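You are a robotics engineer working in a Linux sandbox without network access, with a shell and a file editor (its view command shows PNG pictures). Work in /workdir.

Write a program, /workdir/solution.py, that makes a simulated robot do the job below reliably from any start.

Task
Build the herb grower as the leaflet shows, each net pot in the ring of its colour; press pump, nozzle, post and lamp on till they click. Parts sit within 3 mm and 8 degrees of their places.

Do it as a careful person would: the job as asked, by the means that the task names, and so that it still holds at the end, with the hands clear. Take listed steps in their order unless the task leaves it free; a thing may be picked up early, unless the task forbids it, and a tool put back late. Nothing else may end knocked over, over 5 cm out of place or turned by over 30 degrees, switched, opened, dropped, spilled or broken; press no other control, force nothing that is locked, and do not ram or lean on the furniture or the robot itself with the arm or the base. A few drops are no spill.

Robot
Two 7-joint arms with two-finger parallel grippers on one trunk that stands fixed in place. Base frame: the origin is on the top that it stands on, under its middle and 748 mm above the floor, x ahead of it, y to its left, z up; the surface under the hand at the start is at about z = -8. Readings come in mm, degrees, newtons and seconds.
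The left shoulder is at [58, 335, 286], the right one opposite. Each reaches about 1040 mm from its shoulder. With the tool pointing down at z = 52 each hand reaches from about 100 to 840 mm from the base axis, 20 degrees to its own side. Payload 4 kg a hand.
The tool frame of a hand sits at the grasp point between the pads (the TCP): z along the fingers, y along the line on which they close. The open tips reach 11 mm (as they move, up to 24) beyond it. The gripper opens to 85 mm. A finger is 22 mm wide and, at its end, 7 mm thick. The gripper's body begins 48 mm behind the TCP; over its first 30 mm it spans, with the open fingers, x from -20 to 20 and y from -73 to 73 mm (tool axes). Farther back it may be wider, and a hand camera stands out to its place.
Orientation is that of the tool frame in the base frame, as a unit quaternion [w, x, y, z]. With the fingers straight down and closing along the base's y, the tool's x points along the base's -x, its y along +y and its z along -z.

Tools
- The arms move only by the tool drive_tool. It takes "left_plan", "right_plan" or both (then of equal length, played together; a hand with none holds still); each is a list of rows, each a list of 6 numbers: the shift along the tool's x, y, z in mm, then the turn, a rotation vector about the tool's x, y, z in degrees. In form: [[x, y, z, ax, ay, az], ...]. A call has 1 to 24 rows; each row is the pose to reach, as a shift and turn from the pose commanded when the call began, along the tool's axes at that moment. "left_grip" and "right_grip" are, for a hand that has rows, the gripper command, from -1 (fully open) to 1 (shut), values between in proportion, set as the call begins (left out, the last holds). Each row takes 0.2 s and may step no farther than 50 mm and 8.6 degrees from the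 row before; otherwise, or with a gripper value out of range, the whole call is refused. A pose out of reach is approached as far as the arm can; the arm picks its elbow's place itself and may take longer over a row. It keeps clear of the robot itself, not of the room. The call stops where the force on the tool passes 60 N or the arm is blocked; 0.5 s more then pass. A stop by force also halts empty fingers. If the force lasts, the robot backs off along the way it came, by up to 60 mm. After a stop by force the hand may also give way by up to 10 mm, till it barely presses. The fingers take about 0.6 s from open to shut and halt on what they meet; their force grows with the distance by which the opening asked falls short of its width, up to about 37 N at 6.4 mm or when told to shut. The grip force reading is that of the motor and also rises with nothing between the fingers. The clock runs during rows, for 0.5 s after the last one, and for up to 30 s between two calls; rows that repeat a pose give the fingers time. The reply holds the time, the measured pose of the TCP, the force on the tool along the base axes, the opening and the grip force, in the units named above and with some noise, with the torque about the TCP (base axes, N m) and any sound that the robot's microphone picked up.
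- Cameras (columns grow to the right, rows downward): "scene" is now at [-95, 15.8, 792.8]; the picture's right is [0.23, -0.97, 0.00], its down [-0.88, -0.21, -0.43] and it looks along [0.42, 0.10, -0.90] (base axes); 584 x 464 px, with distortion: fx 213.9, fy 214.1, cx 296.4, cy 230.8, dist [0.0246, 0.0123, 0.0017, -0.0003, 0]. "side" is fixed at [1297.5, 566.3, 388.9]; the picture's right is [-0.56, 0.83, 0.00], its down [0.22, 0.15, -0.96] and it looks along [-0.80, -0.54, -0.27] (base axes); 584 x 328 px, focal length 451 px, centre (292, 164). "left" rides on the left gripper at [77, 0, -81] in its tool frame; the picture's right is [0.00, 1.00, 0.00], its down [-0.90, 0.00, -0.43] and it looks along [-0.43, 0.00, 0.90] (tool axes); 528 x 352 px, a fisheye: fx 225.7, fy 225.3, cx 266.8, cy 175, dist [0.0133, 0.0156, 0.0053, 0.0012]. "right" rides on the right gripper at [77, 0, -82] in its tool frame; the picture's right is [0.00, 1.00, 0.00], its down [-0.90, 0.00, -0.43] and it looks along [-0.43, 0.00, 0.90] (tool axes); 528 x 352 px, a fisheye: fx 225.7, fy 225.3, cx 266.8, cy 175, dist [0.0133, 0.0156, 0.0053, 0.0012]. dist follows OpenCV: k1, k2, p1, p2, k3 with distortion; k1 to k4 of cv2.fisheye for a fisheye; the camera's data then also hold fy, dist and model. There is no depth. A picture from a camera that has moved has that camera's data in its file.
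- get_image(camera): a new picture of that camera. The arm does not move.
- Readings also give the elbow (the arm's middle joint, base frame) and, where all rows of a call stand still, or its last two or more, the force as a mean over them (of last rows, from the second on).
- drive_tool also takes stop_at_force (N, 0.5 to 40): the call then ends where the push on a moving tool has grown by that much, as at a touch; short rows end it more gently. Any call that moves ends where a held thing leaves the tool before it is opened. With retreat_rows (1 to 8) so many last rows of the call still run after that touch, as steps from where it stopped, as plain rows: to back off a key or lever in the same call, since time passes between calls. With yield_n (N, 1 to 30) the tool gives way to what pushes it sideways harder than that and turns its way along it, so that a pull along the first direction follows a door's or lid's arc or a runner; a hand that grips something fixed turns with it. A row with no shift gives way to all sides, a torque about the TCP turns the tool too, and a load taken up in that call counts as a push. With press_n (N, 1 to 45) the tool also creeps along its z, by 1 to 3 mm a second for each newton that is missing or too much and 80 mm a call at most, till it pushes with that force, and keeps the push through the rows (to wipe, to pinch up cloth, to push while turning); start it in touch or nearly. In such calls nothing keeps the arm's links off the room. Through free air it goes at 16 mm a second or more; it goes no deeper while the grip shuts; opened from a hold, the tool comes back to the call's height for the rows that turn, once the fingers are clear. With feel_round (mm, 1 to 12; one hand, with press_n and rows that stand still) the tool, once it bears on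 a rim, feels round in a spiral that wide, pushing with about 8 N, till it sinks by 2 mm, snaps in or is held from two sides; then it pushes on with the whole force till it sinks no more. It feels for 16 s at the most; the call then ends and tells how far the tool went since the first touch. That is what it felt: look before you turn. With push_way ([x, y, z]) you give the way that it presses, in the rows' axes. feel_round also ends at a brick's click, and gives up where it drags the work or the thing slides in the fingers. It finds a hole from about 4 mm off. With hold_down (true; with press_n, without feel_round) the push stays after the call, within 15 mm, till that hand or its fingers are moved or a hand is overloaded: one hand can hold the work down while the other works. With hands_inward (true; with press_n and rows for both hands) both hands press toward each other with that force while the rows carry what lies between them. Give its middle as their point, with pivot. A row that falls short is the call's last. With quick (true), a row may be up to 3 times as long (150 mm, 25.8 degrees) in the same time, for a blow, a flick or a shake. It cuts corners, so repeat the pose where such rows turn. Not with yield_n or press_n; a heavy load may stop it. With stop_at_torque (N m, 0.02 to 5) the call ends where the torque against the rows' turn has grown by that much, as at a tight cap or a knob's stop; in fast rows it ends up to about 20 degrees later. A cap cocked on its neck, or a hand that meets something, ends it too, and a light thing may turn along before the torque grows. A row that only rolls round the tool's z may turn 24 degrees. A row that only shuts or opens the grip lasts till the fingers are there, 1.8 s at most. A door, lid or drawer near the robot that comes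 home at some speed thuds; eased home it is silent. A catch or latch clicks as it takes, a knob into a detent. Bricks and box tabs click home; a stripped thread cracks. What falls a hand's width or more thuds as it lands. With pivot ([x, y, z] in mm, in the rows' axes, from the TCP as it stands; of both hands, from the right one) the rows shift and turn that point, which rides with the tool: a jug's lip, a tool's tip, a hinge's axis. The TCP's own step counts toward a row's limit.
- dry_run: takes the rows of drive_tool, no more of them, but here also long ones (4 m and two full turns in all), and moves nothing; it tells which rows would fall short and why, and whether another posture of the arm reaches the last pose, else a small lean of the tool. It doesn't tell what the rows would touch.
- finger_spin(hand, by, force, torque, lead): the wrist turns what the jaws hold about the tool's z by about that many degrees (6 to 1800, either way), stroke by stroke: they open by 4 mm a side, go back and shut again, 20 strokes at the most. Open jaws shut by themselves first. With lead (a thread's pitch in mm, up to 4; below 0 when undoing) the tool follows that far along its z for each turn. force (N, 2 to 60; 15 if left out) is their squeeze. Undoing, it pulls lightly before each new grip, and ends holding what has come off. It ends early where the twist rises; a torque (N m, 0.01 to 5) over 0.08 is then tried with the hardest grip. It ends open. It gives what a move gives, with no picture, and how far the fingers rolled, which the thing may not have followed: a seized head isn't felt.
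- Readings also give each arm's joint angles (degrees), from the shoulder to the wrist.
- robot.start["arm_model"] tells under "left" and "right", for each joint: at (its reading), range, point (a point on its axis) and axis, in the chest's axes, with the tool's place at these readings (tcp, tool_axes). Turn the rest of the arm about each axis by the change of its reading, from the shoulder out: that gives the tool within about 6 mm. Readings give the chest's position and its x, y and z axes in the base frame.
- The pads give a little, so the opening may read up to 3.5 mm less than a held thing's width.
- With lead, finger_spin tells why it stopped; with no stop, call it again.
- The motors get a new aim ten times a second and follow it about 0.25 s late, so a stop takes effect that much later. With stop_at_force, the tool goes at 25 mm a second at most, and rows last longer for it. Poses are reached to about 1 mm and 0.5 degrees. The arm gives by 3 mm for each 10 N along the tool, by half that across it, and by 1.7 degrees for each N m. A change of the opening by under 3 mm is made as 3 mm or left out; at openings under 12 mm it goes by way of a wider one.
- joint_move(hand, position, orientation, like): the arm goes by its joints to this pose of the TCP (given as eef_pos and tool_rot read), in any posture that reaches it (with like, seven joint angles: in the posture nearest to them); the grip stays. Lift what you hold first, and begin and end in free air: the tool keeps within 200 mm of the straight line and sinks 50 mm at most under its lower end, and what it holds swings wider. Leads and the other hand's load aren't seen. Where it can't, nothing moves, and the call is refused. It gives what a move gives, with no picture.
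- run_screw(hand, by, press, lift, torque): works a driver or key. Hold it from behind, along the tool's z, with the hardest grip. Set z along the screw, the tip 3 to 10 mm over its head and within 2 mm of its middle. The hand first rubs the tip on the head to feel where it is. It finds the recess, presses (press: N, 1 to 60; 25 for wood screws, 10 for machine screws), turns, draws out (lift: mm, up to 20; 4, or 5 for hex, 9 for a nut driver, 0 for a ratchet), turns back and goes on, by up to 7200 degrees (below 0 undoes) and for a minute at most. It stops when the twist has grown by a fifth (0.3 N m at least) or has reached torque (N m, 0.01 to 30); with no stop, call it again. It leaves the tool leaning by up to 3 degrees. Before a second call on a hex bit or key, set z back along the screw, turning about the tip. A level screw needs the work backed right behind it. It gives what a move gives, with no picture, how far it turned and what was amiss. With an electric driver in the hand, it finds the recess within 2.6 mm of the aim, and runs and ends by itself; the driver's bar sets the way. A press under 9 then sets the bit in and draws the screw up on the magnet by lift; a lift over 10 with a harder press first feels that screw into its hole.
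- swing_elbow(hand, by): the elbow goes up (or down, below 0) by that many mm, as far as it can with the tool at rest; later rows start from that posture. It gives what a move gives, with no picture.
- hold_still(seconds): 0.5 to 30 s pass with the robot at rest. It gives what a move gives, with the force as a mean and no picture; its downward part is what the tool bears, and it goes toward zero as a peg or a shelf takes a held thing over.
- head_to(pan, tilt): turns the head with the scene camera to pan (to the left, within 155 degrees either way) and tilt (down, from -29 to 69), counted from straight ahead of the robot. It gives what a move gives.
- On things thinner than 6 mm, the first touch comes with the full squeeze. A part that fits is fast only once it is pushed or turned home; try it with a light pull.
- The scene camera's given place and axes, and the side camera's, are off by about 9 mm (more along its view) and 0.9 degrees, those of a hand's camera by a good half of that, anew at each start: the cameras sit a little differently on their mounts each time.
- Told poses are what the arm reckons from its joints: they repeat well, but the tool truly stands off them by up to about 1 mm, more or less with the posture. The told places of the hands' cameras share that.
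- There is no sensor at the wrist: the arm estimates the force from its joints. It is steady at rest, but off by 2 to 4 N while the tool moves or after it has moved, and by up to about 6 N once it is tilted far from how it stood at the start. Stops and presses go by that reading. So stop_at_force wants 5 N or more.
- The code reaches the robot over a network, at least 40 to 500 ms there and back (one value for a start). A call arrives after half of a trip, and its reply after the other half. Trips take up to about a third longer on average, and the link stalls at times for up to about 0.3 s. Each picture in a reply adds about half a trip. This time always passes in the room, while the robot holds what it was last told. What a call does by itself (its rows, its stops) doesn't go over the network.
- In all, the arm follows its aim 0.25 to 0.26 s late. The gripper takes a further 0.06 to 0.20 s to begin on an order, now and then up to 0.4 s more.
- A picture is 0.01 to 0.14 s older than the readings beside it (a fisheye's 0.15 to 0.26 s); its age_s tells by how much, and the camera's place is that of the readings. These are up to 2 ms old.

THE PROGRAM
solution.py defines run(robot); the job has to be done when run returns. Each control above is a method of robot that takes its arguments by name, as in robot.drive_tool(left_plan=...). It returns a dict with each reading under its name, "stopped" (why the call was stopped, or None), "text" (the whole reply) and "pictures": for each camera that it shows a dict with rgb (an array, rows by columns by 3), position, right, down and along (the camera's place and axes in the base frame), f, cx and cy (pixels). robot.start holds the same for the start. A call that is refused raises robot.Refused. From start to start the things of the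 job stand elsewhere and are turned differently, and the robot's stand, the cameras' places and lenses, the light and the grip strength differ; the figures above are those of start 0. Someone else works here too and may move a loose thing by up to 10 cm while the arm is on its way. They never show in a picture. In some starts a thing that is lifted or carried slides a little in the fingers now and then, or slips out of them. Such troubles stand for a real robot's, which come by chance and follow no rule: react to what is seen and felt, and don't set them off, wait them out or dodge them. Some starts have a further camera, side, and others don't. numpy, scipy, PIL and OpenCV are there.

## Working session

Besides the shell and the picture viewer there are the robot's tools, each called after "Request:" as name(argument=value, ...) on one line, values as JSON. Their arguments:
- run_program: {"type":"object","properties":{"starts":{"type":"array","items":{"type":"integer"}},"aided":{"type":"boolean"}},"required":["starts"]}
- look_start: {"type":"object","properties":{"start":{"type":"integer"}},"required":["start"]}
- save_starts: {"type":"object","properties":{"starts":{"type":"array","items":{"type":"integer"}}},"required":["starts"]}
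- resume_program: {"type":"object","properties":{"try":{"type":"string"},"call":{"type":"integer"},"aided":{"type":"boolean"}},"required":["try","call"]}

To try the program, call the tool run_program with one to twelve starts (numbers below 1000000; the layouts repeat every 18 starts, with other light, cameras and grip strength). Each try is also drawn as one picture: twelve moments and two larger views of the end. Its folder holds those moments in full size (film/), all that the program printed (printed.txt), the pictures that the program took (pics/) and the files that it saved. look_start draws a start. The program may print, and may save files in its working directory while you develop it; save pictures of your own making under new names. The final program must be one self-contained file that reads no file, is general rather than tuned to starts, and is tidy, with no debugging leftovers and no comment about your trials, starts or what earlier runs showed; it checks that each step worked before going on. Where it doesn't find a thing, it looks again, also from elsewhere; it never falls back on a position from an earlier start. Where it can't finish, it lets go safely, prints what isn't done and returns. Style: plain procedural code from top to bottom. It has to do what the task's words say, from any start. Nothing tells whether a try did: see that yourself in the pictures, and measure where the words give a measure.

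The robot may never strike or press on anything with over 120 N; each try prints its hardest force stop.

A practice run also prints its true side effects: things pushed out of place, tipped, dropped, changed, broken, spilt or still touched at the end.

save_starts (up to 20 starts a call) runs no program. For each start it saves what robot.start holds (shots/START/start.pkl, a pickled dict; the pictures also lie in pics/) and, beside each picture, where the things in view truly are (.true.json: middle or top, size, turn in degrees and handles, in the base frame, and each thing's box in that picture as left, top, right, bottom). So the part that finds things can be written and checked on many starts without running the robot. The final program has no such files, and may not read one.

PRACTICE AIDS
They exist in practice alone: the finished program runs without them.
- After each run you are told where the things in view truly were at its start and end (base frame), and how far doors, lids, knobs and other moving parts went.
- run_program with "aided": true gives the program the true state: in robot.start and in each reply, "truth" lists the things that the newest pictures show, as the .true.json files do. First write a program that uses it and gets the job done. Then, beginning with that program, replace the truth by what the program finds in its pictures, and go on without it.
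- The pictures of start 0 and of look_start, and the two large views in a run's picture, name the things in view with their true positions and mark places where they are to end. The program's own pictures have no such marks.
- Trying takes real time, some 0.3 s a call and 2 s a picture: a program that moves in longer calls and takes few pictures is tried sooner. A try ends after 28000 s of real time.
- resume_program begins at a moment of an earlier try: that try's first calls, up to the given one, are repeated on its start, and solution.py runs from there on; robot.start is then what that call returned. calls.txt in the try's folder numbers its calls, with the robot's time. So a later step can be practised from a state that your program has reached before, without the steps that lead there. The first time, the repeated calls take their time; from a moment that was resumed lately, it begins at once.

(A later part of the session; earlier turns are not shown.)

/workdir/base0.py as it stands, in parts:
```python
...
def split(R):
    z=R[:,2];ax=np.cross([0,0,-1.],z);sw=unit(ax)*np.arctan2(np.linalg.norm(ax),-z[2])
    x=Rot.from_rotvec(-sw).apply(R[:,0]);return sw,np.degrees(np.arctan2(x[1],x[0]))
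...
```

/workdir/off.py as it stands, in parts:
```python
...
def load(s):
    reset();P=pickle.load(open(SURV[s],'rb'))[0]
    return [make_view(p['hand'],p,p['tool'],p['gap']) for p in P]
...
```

View /workdir/runs/021_start97/film.png

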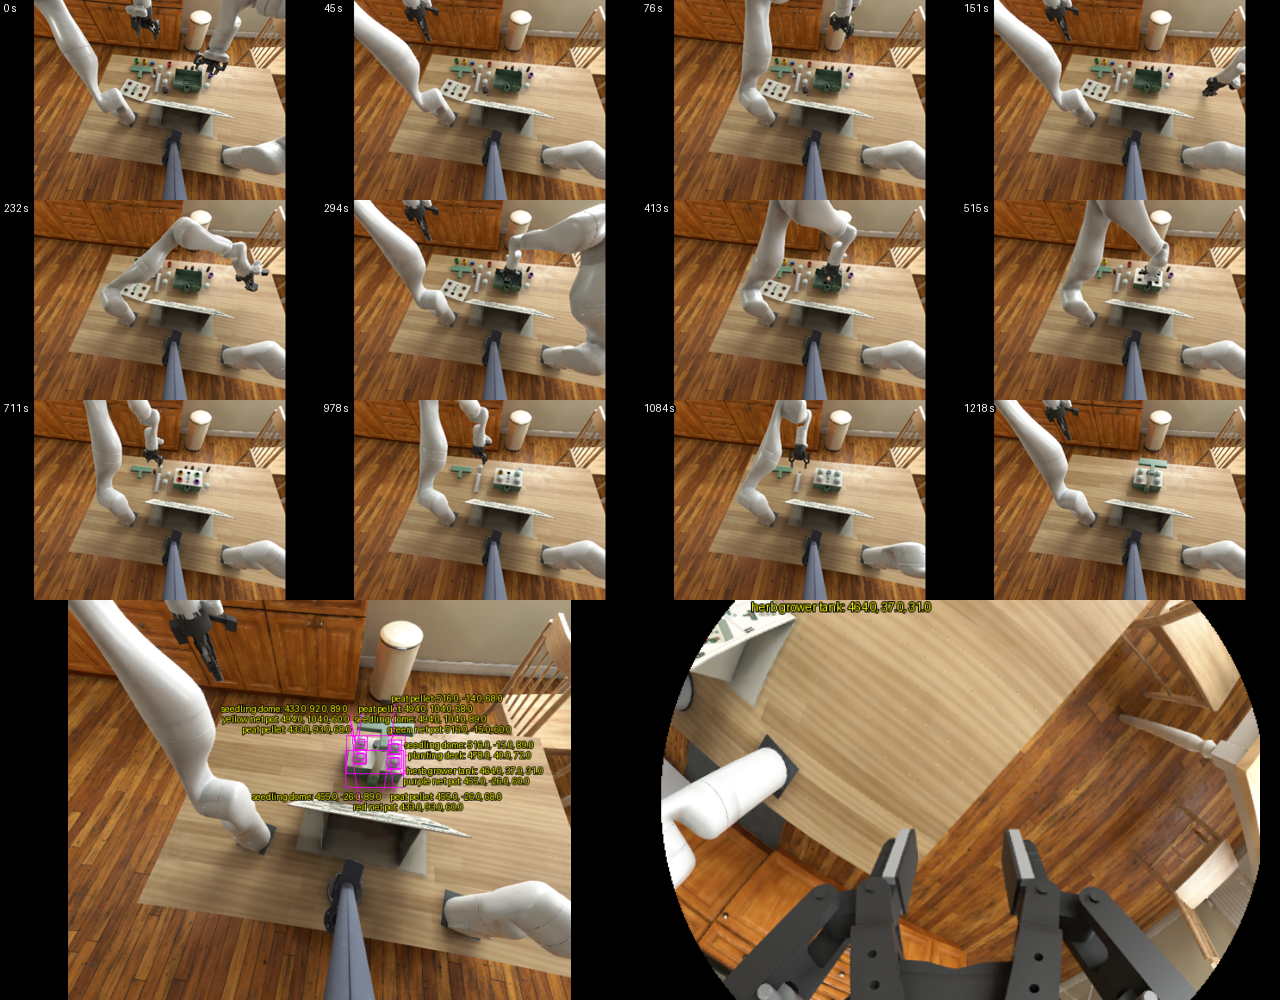

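```bash
cd /workdir && for s in 97 101 103 104 106 107 91 92 95 98 100 105; do echo "== $s: $(awk '{print $4}' runs/021_start$s/calls.txt | sort | uniq -c | tr '\n' ' ')"; awk 'NF>4' runs/021_start$s/calls.txt | cut -d' ' -f4- | sed 's/row [0-9]*//' | sort | uniq -c; done; python - <<'E'
import glob,cv2,numpy as np
ims=[]
for s in [97,101,103,104,106,107,91,92,95,98,100,105]:
    fs=sorted(glob.glob(f'runs/021_start{s}/pics/*.png'),key=lambda f:int(f.split('/')[-1].split('_')[0]))
    a=cv2.imread(fs[-1])[0:300,64:464].copy();cv2.putText(a,str(s),(5,18),0,.6,(0,255,255),2);ims.append(a)
cv2.imwrite('v/end21.png',np.vstack([np.hstack(ims[i:i+4]) for i in range(0,12,4)]))
E
```

```text
== 97:     382 drive_tool     143 get_image      20 swing_elbow 
== 101:     395 drive_tool     152 get_image      23 swing_elbow 
== 103:     375 drive_tool     149 get_image       1 hold_still      26 swing_elbow 
== 104:     370 drive_tool     144 get_image      16 swing_elbow 
== 106:     344 drive_tool     131 get_image      14 swing_elbow 
== 107:     404 drive_tool     155 get_image       1 joint_move      19 swing_elbow 
== 91:     423 drive_tool     167 get_image       1 hold_still      25 swing_elbow 
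== 92:     415 drive_tool     161 get_image       3 hold_still      25 swing_elbow 
== 95:     343 drive_tool     136 get_image      15 swing_elbow 
== 98:     361 drive_tool     139 get_image      23 swing_elbow 
== 100:     341 drive_tool     135 get_image      19 swing_elbow 
== 105:     359 drive_tool     142 get_image       1 hold_still      17 swing_elbow 
```

View /workdir/v/end21.png

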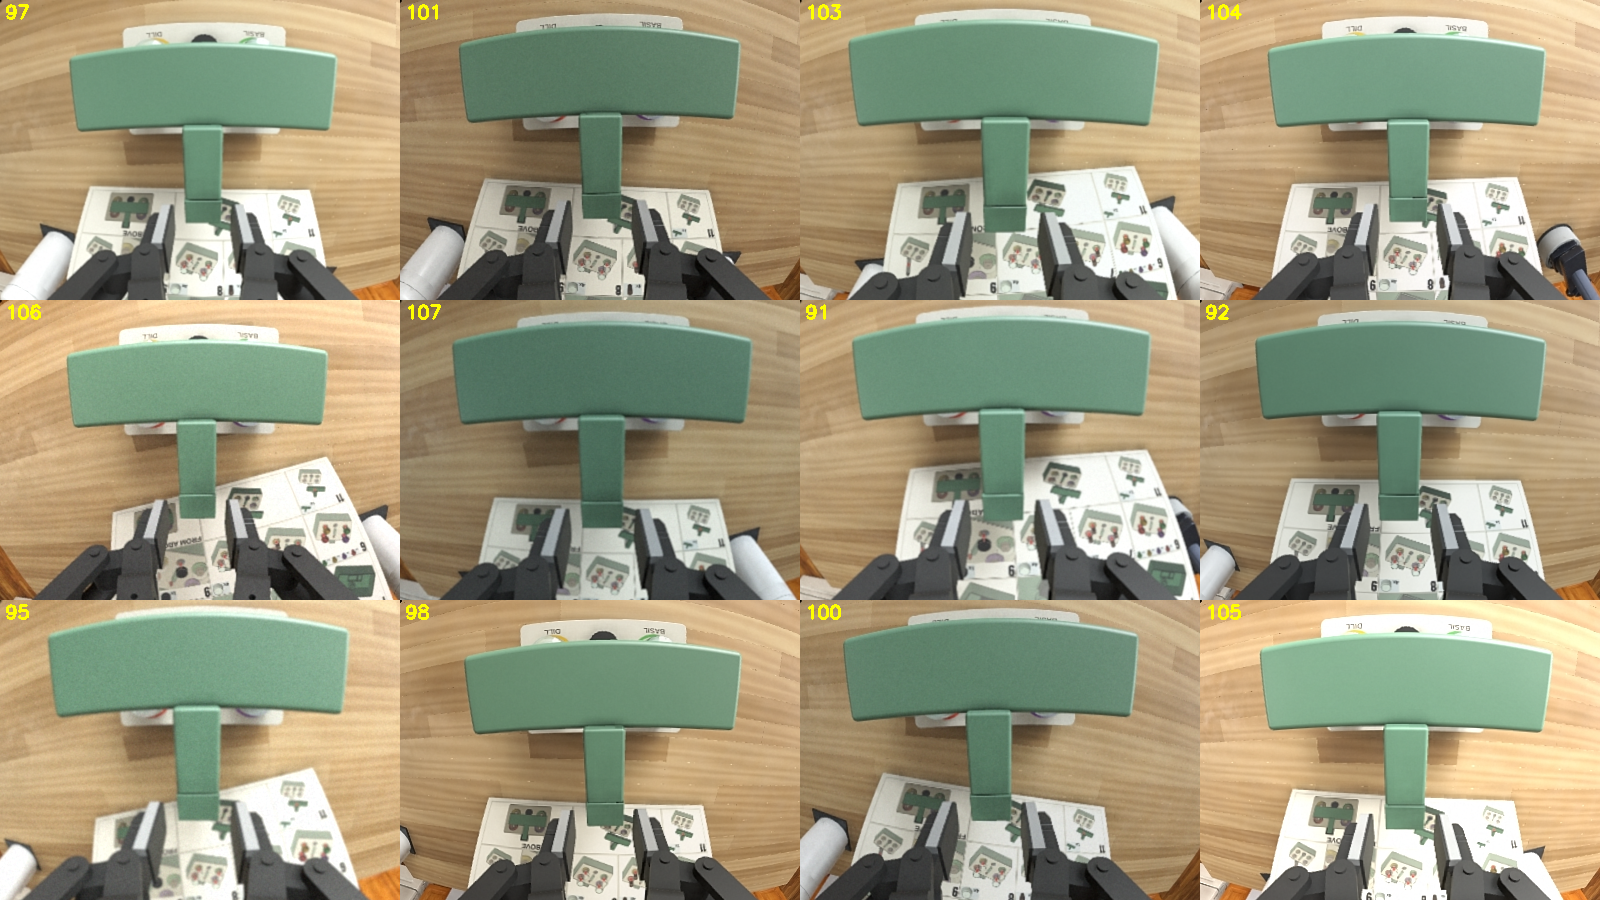

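```bash
cd /workdir && cat > drops_seen.py <<'E'
import glob,cv2,numpy as np,sys,json
run=sys.argv[1];rows=[]
for d in sorted(glob.glob(f'runs/{run}_start*')):
    s=d.split('start')[1]
    fs=sorted(glob.glob(d+'/pics/*.png'),key=lambda f:int(f.split('/')[-1].split('_')[0]))
    fs=[f for f in fs if not f.split('/')[-1].startswith('000')]
    C=[l.split() for l in open(d+'/calls.txt')]
    gi=[i for i,c in enumerate(C) if c[3]=='get_image']
    for i,c in enumerate(C):
        if c[3]=='hold_still':
            k=sum(g<i for g in gi)
            print(s,len(fs),len(gi),'call',c[0],c[1],[(x[1],x[3][:5]) for x in C[i-6:i+2]])
            num=lambda f:int(f.split('/')[-1].split('_')[0])
            print('   pics',[num(f) for f in fs][:5],[num(f) for f in fs][-3:])
E
python drops_seen.py 021; cat runs/021_start92/pics/$(ls runs/021_start92/pics | grep json | tail -1)
```

```text
103 149 149 call 190 370.4 [('358.6', 'get_i'), ('360.1', 'drive'), ('363.2', 'drive'), ('363.4', 'get_i'), ('364.7', 'drive'), ('366.6', 'drive'), ('370.4', 'hold_'), ('376.7', 'drive')]
   pics [6, 9, 11, 14, 16] [591, 594, 603]
105 142 142 call 485 816.5 [('805.2', 'get_i'), ('806.4', 'drive'), ('810.0', 'drive'), ('810.0', 'get_i'), ('811.3', 'drive'), ('812.9', 'drive'), ('816.5', 'hold_'), ('819.2', 'drive')]
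   pics [6, 9, 11, 14, 16] [554, 557, 566]
91 167 167 call 482 839.0 [('827.5', 'drive'), ('828.5', 'drive'), ('832.0', 'drive'), ('832.1', 'get_i'), ('833.8', 'drive'), ('835.5', 'drive'), ('839.0', 'hold_'), ('845.2', 'drive')]
   pics [6, 9, 11, 14, 16] [654, 657, 666]
92 161 161 call 164 297.6 [('285.7', 'drive'), ('289.1', 'drive'), ('289.2', 'get_i'), ('290.4', 'drive'), ('292.4', 'drive'), ('294.0', 'drive'), ('297.6', 'hold_'), ('299.7', 'drive')]
   pics [7, 10, 12, 15, 17] [641, 645, 655]
92 161 161 call 273 486.1 [('474.3', 'drive'), ('477.5', 'drive'), ('477.6', 'get_i'), ('478.8', 'drive'), ('480.8', 'drive'), ('482.4', 'drive'), ('486.1', 'hold_'), ('491.2', 'drive')]
   pics [7, 10, 12, 15, 17] [641, 645, 655]
92 161 161 call 310 564.8 [('553.1', 'drive'), ('556.3', 'drive'), ('556.4', 'get_i'), ('557.9', 'drive'), ('559.9', 'drive'), ('561.2', 'drive'), ('564.8', 'hold_'), ('568.0', 'drive')]
   pics [7, 10, 12, 15, 17] [641, 645, 655]
{"position": [550.7, -131.4, 342.7], "right": [0.1203, -0.9927, 0.0065], "down": [-0.8943, -0.1056, 0.4348], "along": [-0.4309, -0.0582, -0.9006], "f": 225.7, "cx": 266.8, "cy": 175.0, "fy": 225.3, "dist": [0.0133, 0.0156, 0.0053, 0.0012], "model": "fisheye", "age_s": 0.175}
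```

```bash
cd /workdir && cat > drops_seen.py <<'E'
import glob,cv2,numpy as np,sys,json
run=sys.argv[1];rows=[]
num=lambda f:int(f.split('/')[-1].split('_')[0])
for d in sorted(glob.glob(f'runs/{run}_start*')):
    s=d.split('start')[1]
    fs=[f for f in sorted(glob.glob(d+'/pics/*.png'),key=num) if num(f)]
    C=[l.split() for l in open(d+'/calls.txt')]
    gi=[i for i,c in enumerate(C) if c[3]=='get_image']
    for i,c in enumerate(C):
        if c[3]=='hold_still':
            k=sum(g<i for g in gi);r=[]
            for j in (k-1,k+1,k+5):
                a=cv2.imread(fs[min(j,len(fs)-1)])[50:290,134:394].copy();cv2.putText(a,f'{s} {C[gi[min(j,len(fs)-1)]][1]}s',(5,18),0,.5,(0,255,255),2);r.append(a)
            rows.append(np.hstack(r))
if len(rows)%2: rows.append(0*rows[0])
cv2.imwrite('v/drops.png',np.vstack([np.hstack(rows[i:i+2]) for i in range(0,len(rows),2)]))
E
python drops_seen.py 021
```

```text
(no output)
```

View /workdir/v/drops.png

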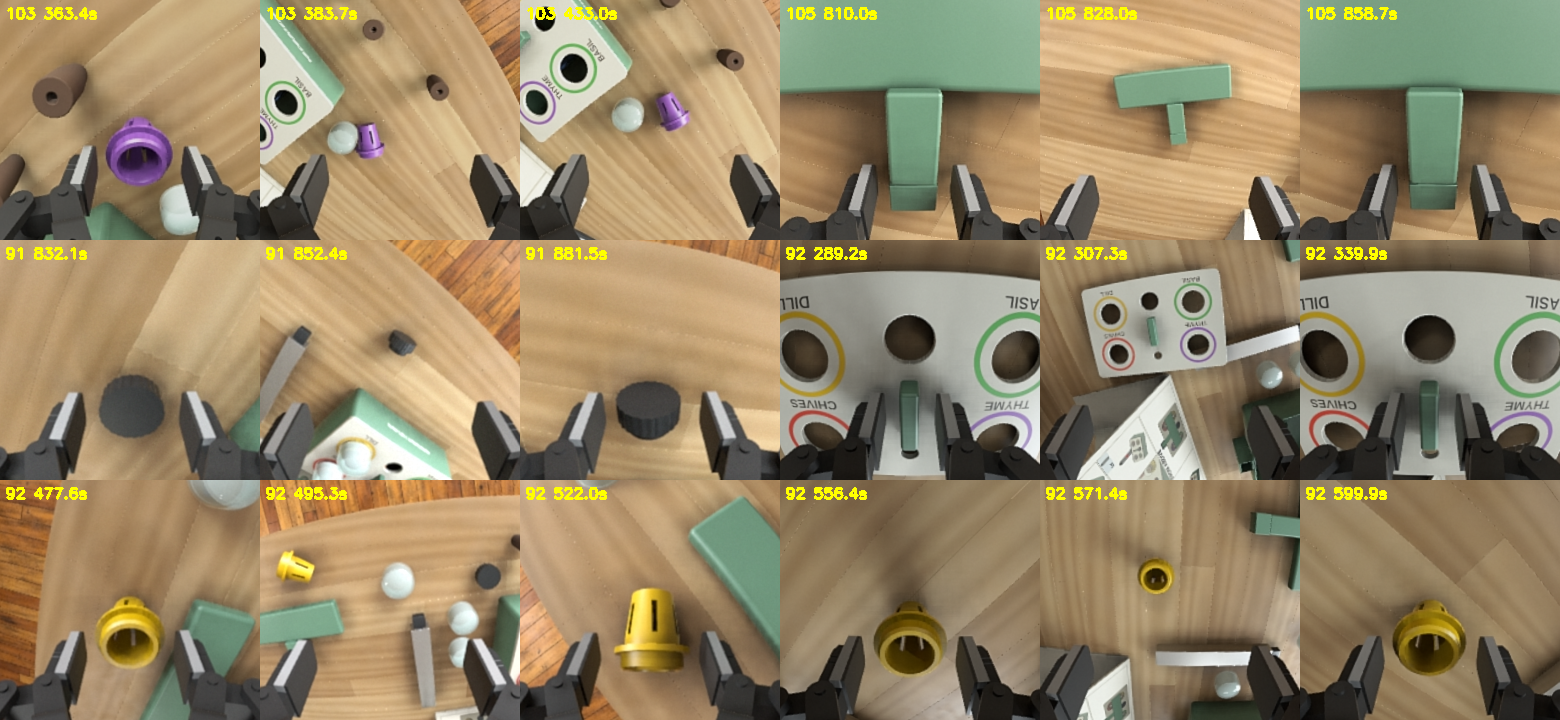

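```bash
cd /workdir && cat > chk21.py <<'E'
import glob,cv2,numpy as np,json
num=lambda f:int(f.split('/')[-1].split('_')[0])
deck={97:(478,40),101:(447,16),103:(415,-80),104:(502,94),106:(467,-21),107:(475,-98),91:(456,56),92:(556,-131),95:(532,-140),98:(555,-165),100:(483,36),105:(523,-105)}
A,B,Cc=[],[],[]
for s,xy in deck.items():
    fs=[f for f in sorted(glob.glob(f'runs/021_start{s}/pics/*.png'),key=num) if num(f)]
    hits=[]
    for i,f in enumerate(fs):
        j=json.load(open(f[:-3]+'json'));d=np.r_[xy,32]-j['position'];l=np.array([j['right'],j['down'],j['along']])@d
        if np.hypot(*l[:2])<28 and 250<l[2]<330: hits.append((i,np.hypot(*d[:2])))
    groups=[]
    for h in hits:
        if groups and h[0]-groups[-1][-1][0]<=1: groups[-1].append(h)
        else: groups.append([h])
    groups=[g for g in groups if len(g)>2]
    print(s,[(g[0][0],len(g)) for g in groups])
    for out,g in((A,groups[0]),(B,groups[-1])):
        a=cv2.resize(cv2.imread(fs[min(g,key=lambda h:h[1])[0]])[55:285,137:397],None,fx=1.5,fy=1.5,interpolation=cv2.INTER_CUBIC);cv2.putText(a,str(s),(5,18),0,.6,(0,255,255),2);out.append(a)
for n,ims in(('in',A),('top',B)): cv2.imwrite(f'v/{n}21.png',np.vstack([np.hstack(ims[i:i+4]) for i in range(0,12,4)]))
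E
python chk21.py
```

```text
97 [(47, 4), (56, 4), (125, 4)]
101 [(51, 4), (60, 4), (134, 4)]
103 [(39, 4), (48, 4), (131, 4)]
104 [(43, 4), (52, 4), (126, 4)]
106 [(35, 4), (44, 4), (113, 4)]
107 [(53, 4), (62, 4), (137, 4)]
91 [(47, 4), (56, 4), (149, 4)]
92 [(39, 4), (54, 4), (139, 4)]
95 [(35, 4), (44, 4), (118, 4)]
98 [(39, 4), (48, 4), (121, 4)]
100 [(39, 4), (48, 4), (117, 4)]
105 [(39, 4), (48, 4), (118, 4)]
```

View /workdir/v/in21.png

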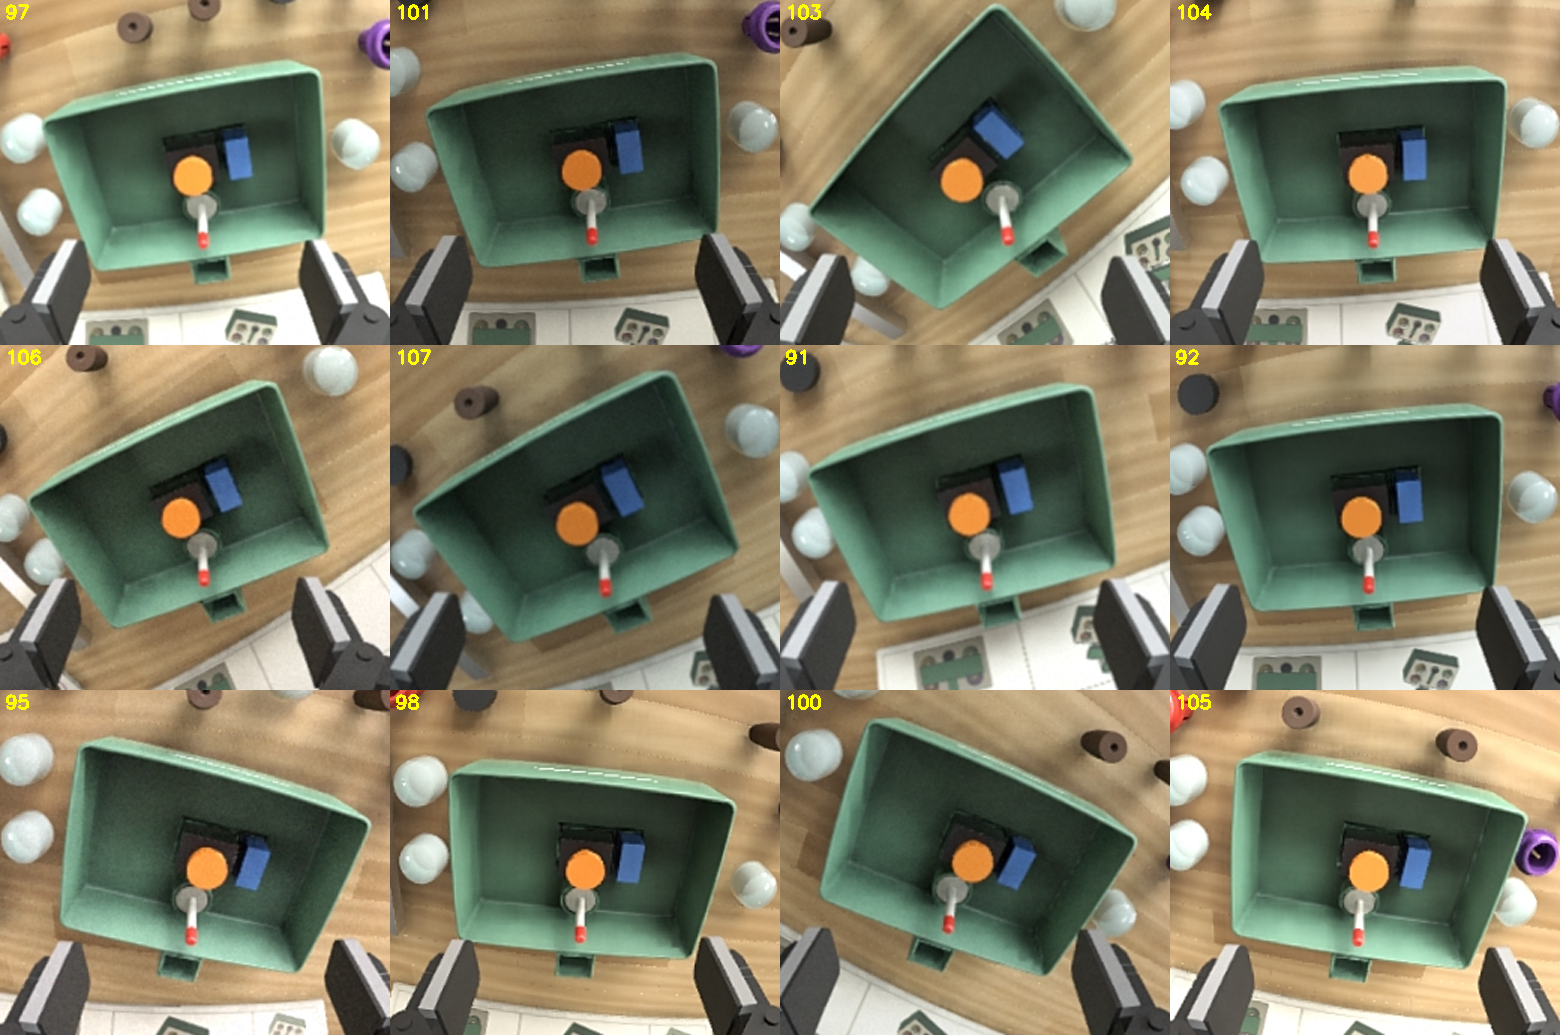

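View /workdir/v/top21.png

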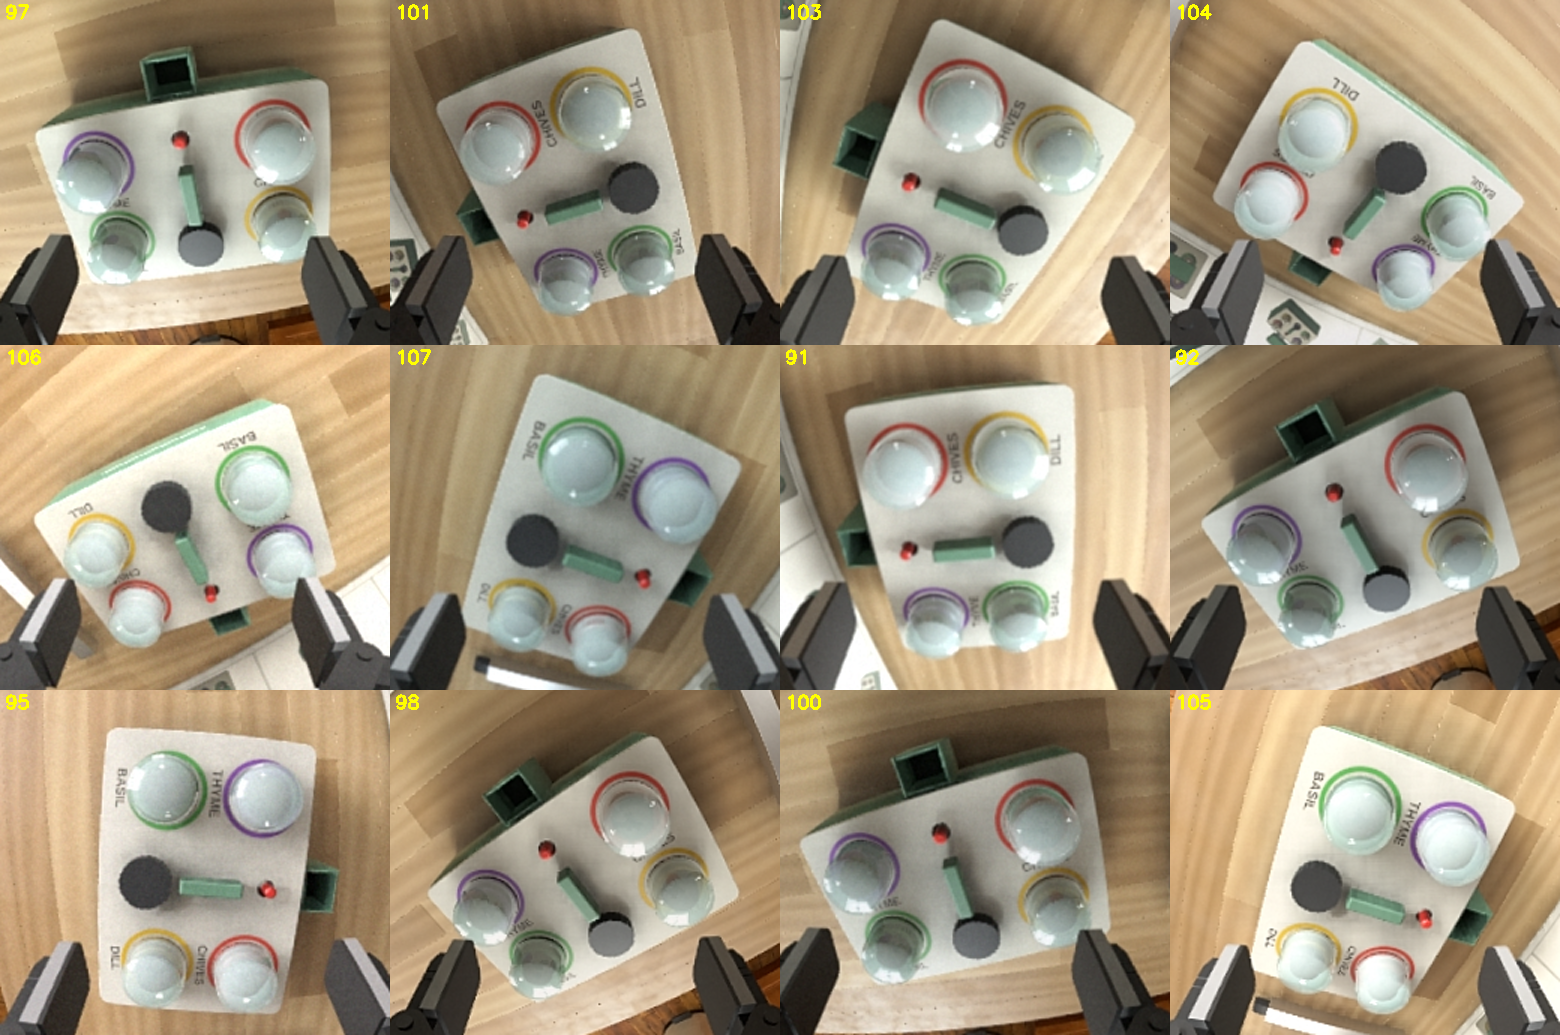

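```bash
cd /workdir && cat > meas.py <<'E'
import numpy as np,sys
# start: deck x y yaw | green yellow purple red filter float
W=np.array([(-60,-27),(60,-27),(-60,35),(60,35),(-37.5,0),(0,44)])
for l in sys.stdin:
    v=np.array(l.split(),float);c,s=np.cos(np.radians(v[3])),np.sin(np.radians(v[3]))
    p=(v[4:].reshape(-1,2)-v[1:3])@np.array([[c,-s],[s,c]])
    print(int(v[0]),np.linalg.norm(p-W,axis=1).round(1))
E
python meas.py <<'E'
97 478 40 100 516 -15 494 104 455 -26 433 93 484 3 433 31
101 447 16 99 484 -40 466 79 422 -49 404 69 453 -21 403 9
103 415 -80 76 427 -146 457 -28 367 -131 397 -13 406 -116 372 -68
104 502 94 54 489 30 558 127 439 66 509 163 480 63 465 119
106 467 -21 74 478 -87 510 29 417 -69 450 46 457 -57 425 -9
107 475 -98 78 490 -163 514 -46 429 -151 453 -32 467 -135 432 -89
91 456 56 45 433 -6 518 79 388 37 473 122 429 29 424 88
92 556 -131 97 591 -187 577 -68 529 -194 515 -76 560 -167 512 -135
95 532 -140 95 565 -197 554 -77 504 -204 493 -84 535 -177 488 -144
98 555 -165 104 596 -218 568 -100 536 -232 508 -116 564 -201 512 -176
100 483 36 107 527 -15 493 101 467 -31 433 84 495 0 442 23
105 523 -105 80 540 -167 559 -50 479 -158 499 -39 516 -141 479 -97
E
cmp solution.py old/clean21.py && echo same
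```

```text
97 [1.2 0.3 1.3 0.1 0.5 2.2]
101 [1.3 1.8 0.3 1.2 0.1 0.6]
103 [1.3 1.3 1.3 1.5 0.4 1.4]
104 [0.6 1.2 0.6 0.1 0.7 1.6]
106 [1.8 0.6 0.2 0.3 0.3 0.3]
107 [1.3 1.1 1.7 0.2 0.4 0.2]
91 [0.6 0.6 1.6 1.4 0.7 1.3]
92 [0.9 1.5 0.9 1.1 1.3 1.4]
95 [1.  0.9 2.  1.3 0.4 0.2]
98 [1.3 1.3 0.5 1.7 0.4 0.5]
100 [1.6 1.7 0.6 1.3 1.  1.1]
105 [2.  1.2 0.9 0.8 1.1 0.8]
same
```

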